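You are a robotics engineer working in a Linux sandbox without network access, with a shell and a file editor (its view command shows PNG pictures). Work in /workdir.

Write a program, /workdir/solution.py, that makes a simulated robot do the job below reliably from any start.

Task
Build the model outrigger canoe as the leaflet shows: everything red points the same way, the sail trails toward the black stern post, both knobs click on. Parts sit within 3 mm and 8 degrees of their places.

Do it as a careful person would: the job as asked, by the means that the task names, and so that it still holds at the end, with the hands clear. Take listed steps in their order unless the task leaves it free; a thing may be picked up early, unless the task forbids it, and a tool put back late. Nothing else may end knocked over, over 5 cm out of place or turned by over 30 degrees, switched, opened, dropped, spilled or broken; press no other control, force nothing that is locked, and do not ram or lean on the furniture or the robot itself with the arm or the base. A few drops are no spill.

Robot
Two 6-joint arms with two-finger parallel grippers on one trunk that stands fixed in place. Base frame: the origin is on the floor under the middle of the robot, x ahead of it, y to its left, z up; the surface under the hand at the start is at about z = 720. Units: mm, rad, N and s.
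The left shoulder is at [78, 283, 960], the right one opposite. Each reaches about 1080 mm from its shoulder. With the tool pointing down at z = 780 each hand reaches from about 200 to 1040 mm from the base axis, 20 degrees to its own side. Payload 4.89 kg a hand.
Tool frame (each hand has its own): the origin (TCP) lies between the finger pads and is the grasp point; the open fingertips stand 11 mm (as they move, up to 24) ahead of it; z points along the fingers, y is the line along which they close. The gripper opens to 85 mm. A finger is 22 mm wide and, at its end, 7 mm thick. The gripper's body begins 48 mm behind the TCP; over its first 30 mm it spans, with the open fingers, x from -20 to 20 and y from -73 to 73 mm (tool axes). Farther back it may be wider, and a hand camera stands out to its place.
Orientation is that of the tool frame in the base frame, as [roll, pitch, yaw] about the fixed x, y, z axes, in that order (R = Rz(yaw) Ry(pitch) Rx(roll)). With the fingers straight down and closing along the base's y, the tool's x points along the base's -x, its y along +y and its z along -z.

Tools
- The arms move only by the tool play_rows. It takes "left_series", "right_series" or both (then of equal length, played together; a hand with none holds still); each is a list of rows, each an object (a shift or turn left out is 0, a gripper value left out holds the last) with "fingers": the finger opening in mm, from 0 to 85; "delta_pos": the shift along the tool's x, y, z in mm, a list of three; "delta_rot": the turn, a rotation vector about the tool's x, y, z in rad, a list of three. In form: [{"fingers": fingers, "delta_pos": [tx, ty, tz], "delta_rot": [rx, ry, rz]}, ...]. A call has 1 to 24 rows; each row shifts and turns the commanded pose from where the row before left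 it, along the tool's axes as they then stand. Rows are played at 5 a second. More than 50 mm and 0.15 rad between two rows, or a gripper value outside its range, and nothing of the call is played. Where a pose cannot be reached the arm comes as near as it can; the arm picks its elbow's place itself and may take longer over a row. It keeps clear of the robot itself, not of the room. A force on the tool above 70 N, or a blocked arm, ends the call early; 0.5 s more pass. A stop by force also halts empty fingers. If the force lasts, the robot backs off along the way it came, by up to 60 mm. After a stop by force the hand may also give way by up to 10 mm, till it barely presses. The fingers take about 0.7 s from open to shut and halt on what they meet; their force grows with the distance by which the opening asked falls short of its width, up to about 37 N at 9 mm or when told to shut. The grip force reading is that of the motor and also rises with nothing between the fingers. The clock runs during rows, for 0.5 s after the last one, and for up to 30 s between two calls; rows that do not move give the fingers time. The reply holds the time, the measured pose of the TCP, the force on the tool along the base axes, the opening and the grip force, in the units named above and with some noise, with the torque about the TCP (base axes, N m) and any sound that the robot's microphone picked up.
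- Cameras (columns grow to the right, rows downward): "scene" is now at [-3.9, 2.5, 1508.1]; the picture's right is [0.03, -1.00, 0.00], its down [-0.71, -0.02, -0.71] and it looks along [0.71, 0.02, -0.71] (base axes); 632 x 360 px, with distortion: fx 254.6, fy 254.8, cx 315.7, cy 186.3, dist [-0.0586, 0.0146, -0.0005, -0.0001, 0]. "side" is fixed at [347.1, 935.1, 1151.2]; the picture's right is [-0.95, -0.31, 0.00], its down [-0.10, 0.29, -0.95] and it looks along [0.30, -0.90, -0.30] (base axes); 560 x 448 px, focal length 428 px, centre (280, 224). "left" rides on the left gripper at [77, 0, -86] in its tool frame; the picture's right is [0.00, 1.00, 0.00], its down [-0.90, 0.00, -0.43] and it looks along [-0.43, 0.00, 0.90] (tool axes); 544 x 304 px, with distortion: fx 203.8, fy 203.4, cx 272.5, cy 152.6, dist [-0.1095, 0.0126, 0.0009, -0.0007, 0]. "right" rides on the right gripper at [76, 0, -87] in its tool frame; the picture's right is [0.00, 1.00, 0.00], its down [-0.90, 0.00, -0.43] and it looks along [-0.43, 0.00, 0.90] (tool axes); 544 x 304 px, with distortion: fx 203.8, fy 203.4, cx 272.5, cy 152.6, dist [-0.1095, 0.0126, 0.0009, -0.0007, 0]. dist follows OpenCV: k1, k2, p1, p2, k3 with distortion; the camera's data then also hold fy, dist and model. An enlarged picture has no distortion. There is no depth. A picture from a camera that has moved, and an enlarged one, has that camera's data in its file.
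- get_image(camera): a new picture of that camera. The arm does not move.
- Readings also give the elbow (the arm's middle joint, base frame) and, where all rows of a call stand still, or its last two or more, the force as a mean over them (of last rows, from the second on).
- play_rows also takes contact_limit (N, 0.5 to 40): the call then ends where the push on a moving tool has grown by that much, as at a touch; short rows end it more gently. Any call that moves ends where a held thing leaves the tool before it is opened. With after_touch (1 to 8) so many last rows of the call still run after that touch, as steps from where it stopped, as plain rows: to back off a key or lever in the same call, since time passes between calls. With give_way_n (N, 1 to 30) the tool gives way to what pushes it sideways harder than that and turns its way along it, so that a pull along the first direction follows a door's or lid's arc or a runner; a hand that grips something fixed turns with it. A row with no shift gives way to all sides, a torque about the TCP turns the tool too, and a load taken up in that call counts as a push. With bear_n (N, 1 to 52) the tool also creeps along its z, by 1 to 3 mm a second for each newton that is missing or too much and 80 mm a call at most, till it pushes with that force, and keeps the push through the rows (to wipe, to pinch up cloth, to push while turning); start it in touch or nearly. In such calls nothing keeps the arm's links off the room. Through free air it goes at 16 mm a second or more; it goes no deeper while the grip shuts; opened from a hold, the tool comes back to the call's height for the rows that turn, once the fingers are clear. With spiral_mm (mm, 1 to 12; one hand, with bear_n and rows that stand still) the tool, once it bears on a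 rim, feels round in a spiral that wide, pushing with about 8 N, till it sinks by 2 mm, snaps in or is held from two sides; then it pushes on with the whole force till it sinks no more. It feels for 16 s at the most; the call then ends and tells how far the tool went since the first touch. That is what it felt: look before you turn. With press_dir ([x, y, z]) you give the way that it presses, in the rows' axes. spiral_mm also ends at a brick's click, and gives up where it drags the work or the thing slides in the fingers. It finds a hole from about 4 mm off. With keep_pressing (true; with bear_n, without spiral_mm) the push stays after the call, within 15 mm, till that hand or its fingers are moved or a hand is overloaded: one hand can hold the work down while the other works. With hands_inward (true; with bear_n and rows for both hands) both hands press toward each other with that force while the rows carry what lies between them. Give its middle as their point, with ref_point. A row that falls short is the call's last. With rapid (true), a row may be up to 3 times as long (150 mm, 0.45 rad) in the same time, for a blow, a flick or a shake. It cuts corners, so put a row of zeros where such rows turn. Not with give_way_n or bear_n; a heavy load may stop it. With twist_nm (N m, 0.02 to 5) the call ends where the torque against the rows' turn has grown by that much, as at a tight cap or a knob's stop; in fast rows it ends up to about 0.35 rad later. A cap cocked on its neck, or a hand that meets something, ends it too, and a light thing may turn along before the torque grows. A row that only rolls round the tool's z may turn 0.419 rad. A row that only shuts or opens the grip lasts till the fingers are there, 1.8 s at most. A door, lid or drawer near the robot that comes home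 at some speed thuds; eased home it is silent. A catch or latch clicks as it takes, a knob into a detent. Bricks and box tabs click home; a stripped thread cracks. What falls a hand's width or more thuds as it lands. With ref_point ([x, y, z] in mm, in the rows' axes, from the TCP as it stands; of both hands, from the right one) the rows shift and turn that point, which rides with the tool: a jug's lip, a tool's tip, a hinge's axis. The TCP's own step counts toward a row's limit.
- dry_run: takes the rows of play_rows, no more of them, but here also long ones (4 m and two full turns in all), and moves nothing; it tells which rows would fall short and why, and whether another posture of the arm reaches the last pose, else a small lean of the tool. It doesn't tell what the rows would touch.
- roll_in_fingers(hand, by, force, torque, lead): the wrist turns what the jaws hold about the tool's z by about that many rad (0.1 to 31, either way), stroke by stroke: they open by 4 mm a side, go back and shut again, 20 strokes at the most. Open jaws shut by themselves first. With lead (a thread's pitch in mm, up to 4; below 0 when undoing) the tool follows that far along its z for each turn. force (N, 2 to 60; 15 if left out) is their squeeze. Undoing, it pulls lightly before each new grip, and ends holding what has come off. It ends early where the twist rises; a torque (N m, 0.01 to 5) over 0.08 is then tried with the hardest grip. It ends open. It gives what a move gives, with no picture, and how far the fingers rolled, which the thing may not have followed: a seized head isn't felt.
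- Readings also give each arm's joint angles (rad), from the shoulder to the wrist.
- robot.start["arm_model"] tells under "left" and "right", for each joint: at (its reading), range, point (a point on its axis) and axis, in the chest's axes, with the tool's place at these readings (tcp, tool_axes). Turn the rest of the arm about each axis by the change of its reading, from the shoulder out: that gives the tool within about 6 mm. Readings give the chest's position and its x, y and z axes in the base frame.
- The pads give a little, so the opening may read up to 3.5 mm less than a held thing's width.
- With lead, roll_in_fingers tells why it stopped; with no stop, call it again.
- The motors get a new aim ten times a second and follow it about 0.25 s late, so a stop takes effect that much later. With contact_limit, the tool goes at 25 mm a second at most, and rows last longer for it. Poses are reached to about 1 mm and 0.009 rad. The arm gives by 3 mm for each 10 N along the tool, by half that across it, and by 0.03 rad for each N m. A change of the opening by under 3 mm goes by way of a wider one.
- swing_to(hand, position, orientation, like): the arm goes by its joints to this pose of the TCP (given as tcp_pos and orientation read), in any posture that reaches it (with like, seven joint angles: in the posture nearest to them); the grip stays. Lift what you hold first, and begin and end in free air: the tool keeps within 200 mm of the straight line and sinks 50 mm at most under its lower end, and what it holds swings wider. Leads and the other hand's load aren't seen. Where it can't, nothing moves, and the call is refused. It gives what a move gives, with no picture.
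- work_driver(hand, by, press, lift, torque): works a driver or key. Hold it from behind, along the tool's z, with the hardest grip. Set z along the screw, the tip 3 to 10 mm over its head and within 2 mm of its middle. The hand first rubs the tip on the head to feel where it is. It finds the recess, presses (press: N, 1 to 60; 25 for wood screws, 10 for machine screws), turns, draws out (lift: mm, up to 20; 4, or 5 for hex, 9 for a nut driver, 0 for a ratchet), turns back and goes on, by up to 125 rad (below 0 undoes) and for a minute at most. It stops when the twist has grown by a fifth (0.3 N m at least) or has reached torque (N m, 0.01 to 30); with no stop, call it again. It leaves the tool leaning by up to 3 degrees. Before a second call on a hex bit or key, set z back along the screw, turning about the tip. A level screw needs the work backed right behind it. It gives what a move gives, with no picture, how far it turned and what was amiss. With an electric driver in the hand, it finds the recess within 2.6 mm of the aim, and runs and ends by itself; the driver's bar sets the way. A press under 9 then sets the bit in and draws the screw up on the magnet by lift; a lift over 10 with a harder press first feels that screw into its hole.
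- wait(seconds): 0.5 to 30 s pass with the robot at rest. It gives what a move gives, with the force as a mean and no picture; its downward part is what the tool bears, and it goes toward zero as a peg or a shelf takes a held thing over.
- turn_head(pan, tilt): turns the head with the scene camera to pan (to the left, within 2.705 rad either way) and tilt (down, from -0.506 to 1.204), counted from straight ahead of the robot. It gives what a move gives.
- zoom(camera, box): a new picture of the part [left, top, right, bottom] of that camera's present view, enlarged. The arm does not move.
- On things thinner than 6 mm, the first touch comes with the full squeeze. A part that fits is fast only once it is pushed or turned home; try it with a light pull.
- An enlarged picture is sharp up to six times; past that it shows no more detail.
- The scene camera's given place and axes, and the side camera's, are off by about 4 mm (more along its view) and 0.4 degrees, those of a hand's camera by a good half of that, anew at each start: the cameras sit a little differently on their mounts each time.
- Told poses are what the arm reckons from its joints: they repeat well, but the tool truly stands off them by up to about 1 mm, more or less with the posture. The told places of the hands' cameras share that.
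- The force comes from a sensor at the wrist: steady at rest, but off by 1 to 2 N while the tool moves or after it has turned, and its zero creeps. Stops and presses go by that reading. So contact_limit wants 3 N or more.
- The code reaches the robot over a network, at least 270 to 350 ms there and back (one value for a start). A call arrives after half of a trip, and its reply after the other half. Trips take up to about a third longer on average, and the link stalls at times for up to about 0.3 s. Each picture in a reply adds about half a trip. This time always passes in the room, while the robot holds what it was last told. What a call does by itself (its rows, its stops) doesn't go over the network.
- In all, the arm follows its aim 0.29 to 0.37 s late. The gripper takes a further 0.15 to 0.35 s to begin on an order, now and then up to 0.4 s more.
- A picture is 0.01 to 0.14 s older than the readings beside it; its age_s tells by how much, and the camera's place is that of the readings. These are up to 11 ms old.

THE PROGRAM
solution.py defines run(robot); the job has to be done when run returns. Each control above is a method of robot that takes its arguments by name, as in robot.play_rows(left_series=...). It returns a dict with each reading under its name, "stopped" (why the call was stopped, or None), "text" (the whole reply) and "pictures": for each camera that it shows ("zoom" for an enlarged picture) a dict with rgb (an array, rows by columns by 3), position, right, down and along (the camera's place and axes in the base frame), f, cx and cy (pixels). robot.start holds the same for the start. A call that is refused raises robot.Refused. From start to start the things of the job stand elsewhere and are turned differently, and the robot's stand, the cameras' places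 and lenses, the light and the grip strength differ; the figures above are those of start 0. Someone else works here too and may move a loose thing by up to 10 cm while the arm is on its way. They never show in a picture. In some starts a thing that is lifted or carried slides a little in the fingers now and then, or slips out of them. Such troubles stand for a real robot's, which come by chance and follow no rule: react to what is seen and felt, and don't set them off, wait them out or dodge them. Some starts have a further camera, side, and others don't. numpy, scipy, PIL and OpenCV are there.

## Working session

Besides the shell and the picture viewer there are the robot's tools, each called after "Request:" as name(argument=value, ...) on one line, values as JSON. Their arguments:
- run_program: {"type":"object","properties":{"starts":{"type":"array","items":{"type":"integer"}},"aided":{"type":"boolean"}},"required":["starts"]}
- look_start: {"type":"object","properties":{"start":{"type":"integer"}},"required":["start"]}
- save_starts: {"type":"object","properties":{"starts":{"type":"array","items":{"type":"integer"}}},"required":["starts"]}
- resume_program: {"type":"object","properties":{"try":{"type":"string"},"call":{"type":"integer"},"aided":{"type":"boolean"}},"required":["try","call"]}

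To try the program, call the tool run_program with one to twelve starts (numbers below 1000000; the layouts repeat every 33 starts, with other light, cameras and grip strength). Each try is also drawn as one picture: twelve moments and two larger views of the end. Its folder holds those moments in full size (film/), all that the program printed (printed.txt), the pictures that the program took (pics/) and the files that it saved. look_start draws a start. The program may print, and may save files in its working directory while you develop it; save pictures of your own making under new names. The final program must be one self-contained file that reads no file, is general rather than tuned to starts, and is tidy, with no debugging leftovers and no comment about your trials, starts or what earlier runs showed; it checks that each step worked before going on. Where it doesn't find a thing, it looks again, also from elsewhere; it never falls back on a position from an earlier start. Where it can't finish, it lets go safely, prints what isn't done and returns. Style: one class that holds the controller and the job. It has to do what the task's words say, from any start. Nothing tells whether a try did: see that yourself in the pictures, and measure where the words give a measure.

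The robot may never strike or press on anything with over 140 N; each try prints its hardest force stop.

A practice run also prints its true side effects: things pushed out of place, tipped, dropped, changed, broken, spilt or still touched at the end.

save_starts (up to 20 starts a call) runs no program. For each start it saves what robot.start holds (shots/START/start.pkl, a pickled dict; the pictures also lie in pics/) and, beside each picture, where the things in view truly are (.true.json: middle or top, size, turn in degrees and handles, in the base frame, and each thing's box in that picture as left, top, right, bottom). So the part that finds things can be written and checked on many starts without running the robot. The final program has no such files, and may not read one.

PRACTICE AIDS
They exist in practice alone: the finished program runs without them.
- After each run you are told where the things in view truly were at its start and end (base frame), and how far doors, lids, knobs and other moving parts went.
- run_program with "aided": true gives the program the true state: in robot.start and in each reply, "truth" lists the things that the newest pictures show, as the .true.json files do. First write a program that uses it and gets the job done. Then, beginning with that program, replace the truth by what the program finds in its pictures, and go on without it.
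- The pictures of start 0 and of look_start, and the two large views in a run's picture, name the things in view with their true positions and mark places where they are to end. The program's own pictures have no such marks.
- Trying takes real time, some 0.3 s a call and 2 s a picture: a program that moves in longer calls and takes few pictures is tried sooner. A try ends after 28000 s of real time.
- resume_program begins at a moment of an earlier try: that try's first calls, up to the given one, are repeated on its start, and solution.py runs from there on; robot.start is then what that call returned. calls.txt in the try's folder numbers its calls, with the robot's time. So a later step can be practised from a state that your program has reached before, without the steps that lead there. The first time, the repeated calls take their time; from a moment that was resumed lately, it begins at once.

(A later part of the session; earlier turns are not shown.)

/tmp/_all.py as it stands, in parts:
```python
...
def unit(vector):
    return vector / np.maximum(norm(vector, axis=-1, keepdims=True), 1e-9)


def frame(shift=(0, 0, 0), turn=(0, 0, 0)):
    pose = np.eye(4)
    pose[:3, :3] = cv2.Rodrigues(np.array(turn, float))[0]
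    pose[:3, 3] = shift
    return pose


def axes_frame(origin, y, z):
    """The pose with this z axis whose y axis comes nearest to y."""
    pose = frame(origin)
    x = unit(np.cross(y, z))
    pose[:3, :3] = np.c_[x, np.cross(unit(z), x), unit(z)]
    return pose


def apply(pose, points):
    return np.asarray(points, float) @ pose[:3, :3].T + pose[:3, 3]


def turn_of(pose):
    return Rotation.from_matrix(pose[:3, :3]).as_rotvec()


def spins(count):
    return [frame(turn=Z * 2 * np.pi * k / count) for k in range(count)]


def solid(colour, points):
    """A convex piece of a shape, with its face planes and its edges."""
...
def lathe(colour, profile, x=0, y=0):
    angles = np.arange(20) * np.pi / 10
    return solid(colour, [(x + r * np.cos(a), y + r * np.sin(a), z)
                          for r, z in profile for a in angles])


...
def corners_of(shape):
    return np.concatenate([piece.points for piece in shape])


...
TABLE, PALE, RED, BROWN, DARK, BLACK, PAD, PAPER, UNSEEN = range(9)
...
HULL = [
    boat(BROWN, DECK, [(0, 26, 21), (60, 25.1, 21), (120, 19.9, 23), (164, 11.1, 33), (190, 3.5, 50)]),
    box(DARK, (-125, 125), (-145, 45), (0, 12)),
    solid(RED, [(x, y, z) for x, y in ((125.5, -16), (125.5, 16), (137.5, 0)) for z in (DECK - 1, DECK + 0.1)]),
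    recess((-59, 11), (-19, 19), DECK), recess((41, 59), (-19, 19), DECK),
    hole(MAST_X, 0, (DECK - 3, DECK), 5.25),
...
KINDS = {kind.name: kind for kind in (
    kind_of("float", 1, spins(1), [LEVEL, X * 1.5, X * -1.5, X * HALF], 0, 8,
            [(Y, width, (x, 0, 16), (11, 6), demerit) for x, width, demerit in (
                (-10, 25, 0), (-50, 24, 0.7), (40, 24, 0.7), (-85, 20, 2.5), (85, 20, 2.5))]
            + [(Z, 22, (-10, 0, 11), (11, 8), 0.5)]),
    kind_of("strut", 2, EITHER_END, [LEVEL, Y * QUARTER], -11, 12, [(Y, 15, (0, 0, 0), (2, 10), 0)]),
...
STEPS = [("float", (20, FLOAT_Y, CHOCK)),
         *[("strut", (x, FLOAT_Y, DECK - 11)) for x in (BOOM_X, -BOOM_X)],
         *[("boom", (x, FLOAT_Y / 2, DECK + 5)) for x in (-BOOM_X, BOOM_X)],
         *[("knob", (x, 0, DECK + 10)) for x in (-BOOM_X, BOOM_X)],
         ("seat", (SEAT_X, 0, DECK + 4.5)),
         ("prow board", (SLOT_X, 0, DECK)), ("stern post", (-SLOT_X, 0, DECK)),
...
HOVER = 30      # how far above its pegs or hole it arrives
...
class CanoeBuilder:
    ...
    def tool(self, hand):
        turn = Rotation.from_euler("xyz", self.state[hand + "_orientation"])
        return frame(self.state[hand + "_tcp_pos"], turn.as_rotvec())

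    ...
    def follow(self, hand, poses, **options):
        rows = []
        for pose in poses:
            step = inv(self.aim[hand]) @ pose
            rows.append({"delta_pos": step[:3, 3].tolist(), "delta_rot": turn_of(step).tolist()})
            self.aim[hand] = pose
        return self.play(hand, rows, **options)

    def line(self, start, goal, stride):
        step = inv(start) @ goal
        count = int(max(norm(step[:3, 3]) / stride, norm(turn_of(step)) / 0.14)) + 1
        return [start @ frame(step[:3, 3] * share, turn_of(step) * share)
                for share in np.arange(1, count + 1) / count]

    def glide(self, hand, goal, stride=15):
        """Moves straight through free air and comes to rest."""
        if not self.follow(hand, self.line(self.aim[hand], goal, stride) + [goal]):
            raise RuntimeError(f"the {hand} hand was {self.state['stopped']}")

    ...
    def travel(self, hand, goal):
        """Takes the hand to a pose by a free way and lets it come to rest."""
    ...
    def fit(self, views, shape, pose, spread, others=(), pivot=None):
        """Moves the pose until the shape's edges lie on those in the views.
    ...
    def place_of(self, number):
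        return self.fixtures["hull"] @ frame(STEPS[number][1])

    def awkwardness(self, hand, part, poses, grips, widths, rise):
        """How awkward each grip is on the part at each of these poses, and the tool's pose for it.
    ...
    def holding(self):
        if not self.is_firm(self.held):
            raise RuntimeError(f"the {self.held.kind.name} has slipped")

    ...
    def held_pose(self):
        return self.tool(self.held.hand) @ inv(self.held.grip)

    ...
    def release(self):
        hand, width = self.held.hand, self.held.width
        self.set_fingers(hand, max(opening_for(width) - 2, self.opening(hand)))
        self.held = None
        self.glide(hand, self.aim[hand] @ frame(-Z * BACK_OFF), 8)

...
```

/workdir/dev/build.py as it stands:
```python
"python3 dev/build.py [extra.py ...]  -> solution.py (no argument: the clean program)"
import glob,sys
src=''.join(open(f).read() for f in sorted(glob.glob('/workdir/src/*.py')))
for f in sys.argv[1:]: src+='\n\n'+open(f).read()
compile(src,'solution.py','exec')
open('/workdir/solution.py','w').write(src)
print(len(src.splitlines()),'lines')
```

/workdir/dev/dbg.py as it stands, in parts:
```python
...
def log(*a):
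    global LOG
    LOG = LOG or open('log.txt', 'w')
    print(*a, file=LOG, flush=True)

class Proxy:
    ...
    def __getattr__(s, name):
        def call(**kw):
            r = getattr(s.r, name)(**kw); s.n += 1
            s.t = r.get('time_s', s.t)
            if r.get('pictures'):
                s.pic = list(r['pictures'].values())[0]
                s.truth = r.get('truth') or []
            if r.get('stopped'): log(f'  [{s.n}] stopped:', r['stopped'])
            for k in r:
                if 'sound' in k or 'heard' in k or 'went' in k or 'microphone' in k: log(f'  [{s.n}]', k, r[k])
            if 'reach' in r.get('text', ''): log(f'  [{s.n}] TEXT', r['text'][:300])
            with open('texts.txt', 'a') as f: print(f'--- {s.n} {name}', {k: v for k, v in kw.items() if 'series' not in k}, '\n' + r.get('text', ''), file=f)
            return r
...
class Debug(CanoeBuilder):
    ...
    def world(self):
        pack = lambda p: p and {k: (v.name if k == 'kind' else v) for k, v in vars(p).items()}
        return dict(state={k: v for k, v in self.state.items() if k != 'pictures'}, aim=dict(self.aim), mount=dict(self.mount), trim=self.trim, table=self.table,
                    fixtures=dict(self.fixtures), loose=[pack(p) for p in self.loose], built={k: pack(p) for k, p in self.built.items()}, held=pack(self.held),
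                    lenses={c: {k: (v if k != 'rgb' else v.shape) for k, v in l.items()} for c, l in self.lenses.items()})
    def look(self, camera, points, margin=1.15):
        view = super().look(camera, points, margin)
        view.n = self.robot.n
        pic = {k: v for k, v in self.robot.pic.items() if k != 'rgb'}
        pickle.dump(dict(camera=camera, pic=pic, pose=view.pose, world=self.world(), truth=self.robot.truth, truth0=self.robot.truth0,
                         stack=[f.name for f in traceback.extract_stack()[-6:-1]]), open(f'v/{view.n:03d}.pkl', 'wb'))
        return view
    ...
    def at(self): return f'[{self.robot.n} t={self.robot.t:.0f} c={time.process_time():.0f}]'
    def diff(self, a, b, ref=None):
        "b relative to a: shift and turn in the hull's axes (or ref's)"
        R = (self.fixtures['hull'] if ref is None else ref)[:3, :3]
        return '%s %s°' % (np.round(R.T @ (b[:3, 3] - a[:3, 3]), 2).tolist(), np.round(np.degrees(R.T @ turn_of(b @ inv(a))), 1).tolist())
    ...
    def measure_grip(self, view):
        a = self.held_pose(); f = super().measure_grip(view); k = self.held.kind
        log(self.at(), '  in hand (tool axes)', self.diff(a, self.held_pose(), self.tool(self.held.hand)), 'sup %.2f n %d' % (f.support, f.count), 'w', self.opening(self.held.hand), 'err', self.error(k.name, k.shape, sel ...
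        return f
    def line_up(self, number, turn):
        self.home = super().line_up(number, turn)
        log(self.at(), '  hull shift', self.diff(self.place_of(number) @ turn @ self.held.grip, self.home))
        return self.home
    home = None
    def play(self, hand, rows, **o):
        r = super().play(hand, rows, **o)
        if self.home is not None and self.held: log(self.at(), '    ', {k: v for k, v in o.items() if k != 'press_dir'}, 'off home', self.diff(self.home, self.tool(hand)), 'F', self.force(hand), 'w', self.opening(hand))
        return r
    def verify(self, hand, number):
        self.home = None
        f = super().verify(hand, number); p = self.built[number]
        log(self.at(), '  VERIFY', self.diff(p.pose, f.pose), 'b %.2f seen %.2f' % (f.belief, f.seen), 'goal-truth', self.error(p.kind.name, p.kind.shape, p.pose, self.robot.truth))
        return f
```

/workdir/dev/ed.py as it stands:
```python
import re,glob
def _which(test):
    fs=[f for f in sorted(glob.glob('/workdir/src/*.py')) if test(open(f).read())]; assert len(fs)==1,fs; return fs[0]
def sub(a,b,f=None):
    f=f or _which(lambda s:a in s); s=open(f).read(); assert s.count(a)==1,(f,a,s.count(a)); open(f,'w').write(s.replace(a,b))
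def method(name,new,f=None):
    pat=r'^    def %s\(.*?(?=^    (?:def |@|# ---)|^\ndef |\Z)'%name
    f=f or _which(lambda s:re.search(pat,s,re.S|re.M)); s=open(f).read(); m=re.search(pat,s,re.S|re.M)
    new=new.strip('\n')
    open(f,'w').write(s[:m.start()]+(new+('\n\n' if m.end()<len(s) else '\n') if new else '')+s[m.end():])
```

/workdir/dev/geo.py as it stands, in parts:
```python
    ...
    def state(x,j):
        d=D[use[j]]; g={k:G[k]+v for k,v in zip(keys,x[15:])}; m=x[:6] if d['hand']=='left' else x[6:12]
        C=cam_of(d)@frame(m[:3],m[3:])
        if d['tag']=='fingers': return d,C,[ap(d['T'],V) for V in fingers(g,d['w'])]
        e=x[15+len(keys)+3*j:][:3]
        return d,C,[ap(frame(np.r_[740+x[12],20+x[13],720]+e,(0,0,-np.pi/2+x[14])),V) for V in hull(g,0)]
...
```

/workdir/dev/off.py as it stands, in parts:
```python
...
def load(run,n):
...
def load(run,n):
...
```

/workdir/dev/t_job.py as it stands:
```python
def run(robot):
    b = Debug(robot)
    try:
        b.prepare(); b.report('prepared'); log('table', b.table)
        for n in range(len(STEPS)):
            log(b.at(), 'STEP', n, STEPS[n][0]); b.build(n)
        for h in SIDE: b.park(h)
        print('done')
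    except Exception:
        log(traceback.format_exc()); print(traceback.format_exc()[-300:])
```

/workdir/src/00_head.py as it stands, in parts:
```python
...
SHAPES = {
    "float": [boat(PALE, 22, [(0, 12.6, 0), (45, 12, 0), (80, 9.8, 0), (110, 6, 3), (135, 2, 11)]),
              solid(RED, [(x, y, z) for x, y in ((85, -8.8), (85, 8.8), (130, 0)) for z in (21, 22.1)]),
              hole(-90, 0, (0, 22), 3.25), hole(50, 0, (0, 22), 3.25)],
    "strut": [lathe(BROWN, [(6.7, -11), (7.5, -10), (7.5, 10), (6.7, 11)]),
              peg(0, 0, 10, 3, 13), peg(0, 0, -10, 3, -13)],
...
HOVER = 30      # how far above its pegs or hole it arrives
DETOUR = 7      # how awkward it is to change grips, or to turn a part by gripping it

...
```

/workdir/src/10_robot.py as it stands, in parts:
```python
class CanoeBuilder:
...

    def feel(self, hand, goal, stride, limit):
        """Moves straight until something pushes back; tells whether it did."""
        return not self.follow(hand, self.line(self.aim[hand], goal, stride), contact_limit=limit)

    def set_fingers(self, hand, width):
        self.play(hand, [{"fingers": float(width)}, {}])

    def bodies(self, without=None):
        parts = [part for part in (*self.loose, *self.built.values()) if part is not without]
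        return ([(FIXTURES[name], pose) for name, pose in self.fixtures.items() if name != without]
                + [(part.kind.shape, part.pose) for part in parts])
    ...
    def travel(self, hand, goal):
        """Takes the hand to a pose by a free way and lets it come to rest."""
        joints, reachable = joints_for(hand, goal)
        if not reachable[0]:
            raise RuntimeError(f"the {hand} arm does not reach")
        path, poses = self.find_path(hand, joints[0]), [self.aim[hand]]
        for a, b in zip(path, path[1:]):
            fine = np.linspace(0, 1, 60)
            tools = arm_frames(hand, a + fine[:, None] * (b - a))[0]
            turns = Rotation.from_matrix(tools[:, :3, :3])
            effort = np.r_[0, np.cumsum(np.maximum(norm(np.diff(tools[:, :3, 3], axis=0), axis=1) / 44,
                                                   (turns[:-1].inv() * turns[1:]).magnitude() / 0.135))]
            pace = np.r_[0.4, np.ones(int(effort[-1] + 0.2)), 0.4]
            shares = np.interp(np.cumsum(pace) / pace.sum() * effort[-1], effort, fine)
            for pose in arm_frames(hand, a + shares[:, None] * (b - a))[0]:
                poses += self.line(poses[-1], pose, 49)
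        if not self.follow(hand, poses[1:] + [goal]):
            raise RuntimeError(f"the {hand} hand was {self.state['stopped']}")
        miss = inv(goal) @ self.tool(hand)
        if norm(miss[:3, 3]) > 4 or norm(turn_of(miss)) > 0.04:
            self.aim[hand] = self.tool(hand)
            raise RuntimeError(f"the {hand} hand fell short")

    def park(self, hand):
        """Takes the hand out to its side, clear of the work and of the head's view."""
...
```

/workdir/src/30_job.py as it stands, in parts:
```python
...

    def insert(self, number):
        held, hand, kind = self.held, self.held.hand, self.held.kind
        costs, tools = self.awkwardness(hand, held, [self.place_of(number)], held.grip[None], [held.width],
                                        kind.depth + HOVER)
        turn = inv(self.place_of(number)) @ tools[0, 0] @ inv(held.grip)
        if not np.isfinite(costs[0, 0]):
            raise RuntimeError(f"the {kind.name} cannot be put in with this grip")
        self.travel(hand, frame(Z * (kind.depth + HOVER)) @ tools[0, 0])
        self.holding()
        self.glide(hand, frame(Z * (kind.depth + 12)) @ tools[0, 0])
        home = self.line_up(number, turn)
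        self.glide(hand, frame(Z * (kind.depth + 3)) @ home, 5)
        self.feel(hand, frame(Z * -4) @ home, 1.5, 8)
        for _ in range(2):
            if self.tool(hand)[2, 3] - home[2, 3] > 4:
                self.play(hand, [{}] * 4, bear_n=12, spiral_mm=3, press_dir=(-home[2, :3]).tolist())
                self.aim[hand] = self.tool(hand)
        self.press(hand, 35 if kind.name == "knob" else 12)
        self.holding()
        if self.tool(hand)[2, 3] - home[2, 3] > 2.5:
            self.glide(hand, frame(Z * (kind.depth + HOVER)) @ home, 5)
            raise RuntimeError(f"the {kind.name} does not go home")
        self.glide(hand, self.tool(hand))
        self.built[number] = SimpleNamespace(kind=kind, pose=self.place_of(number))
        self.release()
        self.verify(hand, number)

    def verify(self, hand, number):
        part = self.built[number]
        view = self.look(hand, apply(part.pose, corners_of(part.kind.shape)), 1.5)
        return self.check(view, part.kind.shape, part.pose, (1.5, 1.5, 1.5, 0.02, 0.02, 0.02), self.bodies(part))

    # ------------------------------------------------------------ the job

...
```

```bash
cd /workdir
cat > /tmp/e.py <<'E'
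exec(open('/workdir/dev/ed.py').read())
sub('''[(0, 12.6, 0), (45, 12, 0), (80, 9.8, 0), (110, 6, 3), (135, 2, 11)]''','''[(0, 12.6, 0), (40, 12.2, 0), (80, 10, 0), (110, 6.2, 3), (135, 2, 11)]''')
sub('''lathe(BROWN, [(6.7, -11), (7.5, -10), (7.5, 10), (6.7, 11)])''','''lathe(BROWN, [(7.5, -11), (7.5, 11)])''')
method('feel','''
    def feel(self, hand, goal, stride, limit):
        """Moves straight until something pushes back; tells whether it did."""
        way = unit(goal[:3, 3] - self.aim[hand][:3, 3])
        if self.follow(hand, self.line(self.aim[hand], goal, stride), contact_limit=limit):
            return False
        if "row's line" in self.state["stopped"]:
            self.aim[hand] = frame(way * (way @ (self.tool(hand) - goal)[:3, 3])) @ goal
        return True
''')
sub('''            raise RuntimeError(f"the {hand} hand fell short")
''','''            raise RuntimeError(f"the {hand} hand fell short")
        self.aim[hand] = goal @ frame(0.3 * miss[:3, 3], 0.3 * turn_of(miss))
''')
method('line_up','''
    def line_up(self, number, turn):
        """Measures part and canoe in one picture; gives the tool's pose for the part at home."""
        held = self.held
        corners = corners_of(held.kind.shape)
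        points = np.r_[apply(self.held_pose(), corners), apply(self.place_of(number), corners)]
        near = self.tool(held.hand)[:3, 3]
        around = [self.place_of(number)[:3, 3] + 45 * spin[:3, 0] for spin in spins(8)]
        view = self.look(held.hand, np.r_[near + np.clip(points - near, -95, 95), around], 1.2)
        self.measure_grip(view)
        hull = self.fixtures["hull"]
        canoe = HULL + [solid(piece.colour, apply(inv(hull) @ part.pose, piece.points))
                        for part in self.built.values() for piece in part.kind.shape]
        found = self.fit([view], canoe, hull, (1, 1, 0.5, 1e-4, 1e-4, 0.003), [(held.kind.shape, self.held_pose())],
                         frame(self.place_of(number)[:3, 3]))
        self.last = found
        if found.support > 0.35:
            hull = found.pose
        return hull @ frame(STEPS[number][1]) @ turn @ held.grip
''')
method('press','')
method('insert','''
    def insert(self, number):
        held, hand, kind = self.held, self.held.hand, self.held.kind
        costs, tools = self.awkwardness(hand, held, [self.place_of(number)], held.grip[None], [held.width],
                                        kind.depth + HOVER)
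        turn = inv(self.place_of(number)) @ tools[0, 0] @ inv(held.grip)
        if not np.isfinite(costs[0, 0]):
            raise RuntimeError(f"the {kind.name} cannot be put in with this grip")
        self.travel(hand, frame(Z * (kind.depth + HOVER)) @ tools[0, 0])
        self.holding()
        self.feel(hand, frame(Z * (kind.depth + 10)) @ tools[0, 0], 5, 8)
        for nudge in NUDGES:
            home = self.line_up(number, turn)
            aside = frame(axes_frame((0, 0, 0), home[:3, 1], -Z)[:3, :2] @ nudge) @ home
            self.glide(hand, frame(Z * (kind.depth + 4)) @ aside, 5)
            self.feel(hand, frame(Z * -8) @ aside, 1.8, 14)
            self.holding()
            if self.tool(hand)[2, 3] - home[2, 3] < (5 if kind.name == "knob" else 2.5):
                break
            self.feel(hand, frame(Z * (kind.depth + 6)) @ aside, 3, 6)
        else:
            raise RuntimeError(f"the {kind.name} does not go home")
        if kind.name == "knob":
            for force in (20, 30, 40):
                self.feel(hand, frame(Z * -18) @ aside, 1.5, force)
                if "click" in self.state["text"]:
                    break
            self.feel(hand, frame(Z * 4) @ self.aim[hand], 0.5, 3)
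        self.line_up(number, turn)
        self.built[number] = SimpleNamespace(kind=kind, pose=self.place_of(number))
        self.release()
        self.verify(hand, number)
''')
sub('''DETOUR = 7 ''','''NUDGES = [(0, 0), (0, 0), (1.5, 0), (-1.5, 0), (0, 1.5), (0, -1.5), (2.7, 0), (-2.7, 0)]
DETOUR = 7 ''')
E
python3 /tmp/e.py
python3 - <<'E'
s=open('/workdir/dev/dbg.py').read()
s=s.replace("""self.diff(self.place_of(number) @ turn @ self.held.grip, self.home))""","""self.diff(self.place_of(number) @ turn @ self.held.grip, self.home), 'sup %.2f n %d' % (self.last.support, self.last.count), 'off home', self.diff(self.home, self.tool(self.held.hand)))""")
s+='''    def checkpoint(self, n):
        pickle.dump(self.world(), open(f'v/step{n}.w', 'wb')); log(self.at(), 'STEP', n, STEPS[n][0])
    def resume(self, path):
        w = pickle.load(open(path, 'rb'))
        unpack = lambda p: p and SimpleNamespace(**{k: (KINDS[v] if k == 'kind' else v) for k, v in p.items()})
        for k in ('aim', 'mount', 'trim', 'table', 'fixtures'): setattr(self, k, w[k])
        self.loose = [unpack(p) for p in w['loose']]; self.built = {k: unpack(p) for k, p in w['built'].items()}; self.held = unpack(w['held'])
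        self.lenses = {c: {k: (np.zeros(v, np.uint8) if k == 'rgb' else v) for k, v in l.items()} for c, l in w['lenses'].items()}
        self.state = w['state']
'''
s=s.replace("""            if 'reach' in r.get('text', '')""","""            if any(w in r.get('text', '') for w in ('click', 'thud', 'crack', 'sound', 'heard')): log(f'  [{s.n}] SOUND', [l for l in r['text'].splitlines() if any(w in l for w in ('click', 'thud', 'crack', 'sound', 'heard'))])
            if 'reach' in r.get('text', '')""")
s=s.replace("""if r.get('stopped'): log(f'  [{s.n}] stopped:', r['stopped'])""","""if r.get('stopped') and 'as much as was asked' not in r['stopped']: log(f'  [{s.n}] stopped:', r['stopped'])""")
s=s.replace("""log(self.at(), '    ', {k: v for k, v in o.items() if k != 'press_dir'}, 'off home'""","""log(self.at(), '    ', *[v for k, v in o.items() if k != 'press_dir'], '' if r else 'STOP', 'off'""")
open('/workdir/dev/dbg.py','w').write(s)
s=open('/workdir/dev/t_job.py').read().replace("log(b.at(), 'STEP', n, STEPS[n][0])","b.checkpoint(n)")
open('/workdir/dev/t_job.py','w').write(s)
E
python3 dev/build.py dev/dbg.py dev/t_job.py
```

```text
1567 lines
```

Request:
run_program(starts=[6,1], aided=true)

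```text
start 6: the program ran to its end; ended at 647 s after 301 calls; force stops 0; side effects: canoe mast is still touched; picture: runs/011_start6/film.png
truly, at the start (base frame, mm): outrigger float middle [777.0, -344.0, 731.0], turned 5.0 degrees; strut middle [810.0, 446.0, 743.0], turned -93.0 degrees; boom middle [599.0, -78.0, 725.0], turned 166.0 degrees; strut middle [463.0, 271.0, 743.0], turned -32.0 degrees; boom middle [707.0, -237.0, 725.0], turned 119.0 degrees; canoe seat middle [868.0, -83.0, 724.0], turned 12.0 degrees; prow board middle [692.0, 421.0, 726.0], turned 0.0 degrees; stern post middle [801.0, 319.0, 779.0], turned -90.0 degrees; mast middle [691.0, 334.0, 777.0], turned -90.0 degrees; sail middle [861.0, 337.0, 855.0], turned -90.0 degrees; boom knob middle [634.0, -402.0, 728.0], turned -6.0 degrees; boom knob middle [764.0, -396.0, 728.0], turned -144.0 degrees; canoe hull middle [735.0, 20.0, 764.0], turned -90.0 degrees; parts block middle [751.0, 334.0, 746.0], turned -90.0 degrees; green coral middle [659.0, -467.0, 749.0], turned -90.0 degrees; purple coral middle [713.0, -468.0, 757.0], turned -90.0 degrees
truly, at the end (base frame, mm): outrigger float middle [671.0, 0.0, 755.0], turned -90.0 degrees; strut middle [672.0, 90.0, 777.0], turned -104.0 degrees; boom middle [729.0, 90.0, 793.0], turned 90.0 degrees; strut middle [671.0, -50.0, 777.0], turned -52.0 degrees; boom middle [728.0, -50.0, 793.0], turned 90.0 degrees; canoe seat middle [786.0, 46.0, 792.0], turned 90.0 degrees; prow board middle [785.0, -154.0, 798.0], turned -90.0 degrees; stern post middle [785.0, 184.0, 825.0], turned -90.0 degrees; mast middle [789.0, -7.0, 844.0], turned -121.0 degrees; sail middle [861.0, 337.0, 855.0], turned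 -90.0 degrees; boom knob middle [785.0, -50.0, 807.0], turned 65.0 degrees; boom knob middle [786.0, 90.0, 807.0], turned -66.0 degrees; canoe hull middle [736.0, 20.0, 764.0], turned -90.0 degrees; leaflet middle [1024.0, 20.0, 853.0], turned -90.0 degrees; pink coral middle [659.0, -523.0, 753.0], turned -90.0 degrees; ballast weight middle [640.0, -615.0, 728.0], turned -90.0 degrees
point(n); b.build(n)
                     ~~~~~~~^^^
  File "solution.py", line 1453, in build
    return self.insert(number)
           ~~~~~~~~~~~^^^^^^^^
  File "solution.py", line 1416, in insert
    raise RuntimeError(f"the {kind.name} does not go home")
RuntimeError: the mast does not go home

start 1: the program ran to its end; ended at 795 s after 332 calls; force stops 0; side effects: canoe mast is still touched; picture: runs/011_start1/film.png
truly, at the start (base frame, mm): outrigger float middle [931.0, -310.0, 731.0], turned -158.0 degrees; boom middle [625.0, -165.0, 725.0], turned 100.0 degrees; strut middle [611.0, -46.0, 743.0], turned 175.0 degrees; boom middle [639.0, -286.0, 725.0], turned 105.0 degrees; canoe seat middle [750.0, -176.0, 724.0], turned -141.0 degrees; prow board middle [534.0, 316.0, 726.0], turned 42.0 degrees; stern post middle [816.0, 354.0, 779.0], turned -81.0 degrees; mast middle [705.0, 352.0, 777.0], turned -81.0 degrees; sail middle [873.0, 382.0, 855.0], turned -81.0 degrees; boom knob middle [816.0, -206.0, 728.0], turned 84.0 degrees; boom knob middle [870.0, -22.0, 728.0], turned 68.0 degrees; parts block middle [765.0, 361.0, 746.0], turned -81.0 degrees; green coral middle [659.0, -417.0, 749.0], turned -90.0 degrees; canoe hull middle [735.0, 70.0, 764.0], turned -90.0 degrees; purple coral middle [713.0, -418.0, 757.0], turned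 -90.0 degrees; pink coral middle [659.0, -473.0, 753.0], turned -90.0 degrees
truly, at the end (base frame, mm): outrigger float middle [672.0, 49.0, 755.0], turned -90.0 degrees; boom middle [730.0, 139.0, 793.0], turned 91.0 degrees; strut middle [673.0, -1.0, 777.0], turned -179.0 degrees; boom middle [730.0, -1.0, 793.0], turned 91.0 degrees; canoe seat middle [787.0, 96.0, 792.0], turned -90.0 degrees; prow board middle [788.0, -104.0, 798.0], turned -89.0 degrees; stern post middle [786.0, 235.0, 825.0], turned -89.0 degrees; mast middle [791.0, 44.0, 845.0], turned -105.0 degrees; sail middle [873.0, 382.0, 855.0], turned -81.0 degrees; boom knob middle [787.0, 140.0, 807.0], turned 113.0 degrees; boom knob middle [788.0, 0.0, 807.0], turned 67.0 degrees; canoe hull middle [737.0, 70.0, 764.0], turned -90.0 degrees; leaflet middle [1025.0, 81.0, 853.0], turned -89.0 degrees; ballast weight middle [640.0, -565.0, 728.0], turned -90.0 degrees; pink coral middle [659.0, -473.0, 753.0], turned -90.0 degrees; green coral middle [659.0, -417.0, 749.0], turned -90.0 degrees
point(n); b.build(n)
                     ~~~~~~~^^^
  File "solution.py", line 1453, in build
    return self.insert(number)
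           ~~~~~~~~~~~^^^^^^^^
  File "solution.py", line 1416, in insert
    raise RuntimeError(f"the {kind.name} does not go home")
RuntimeError: the mast does not go home
```

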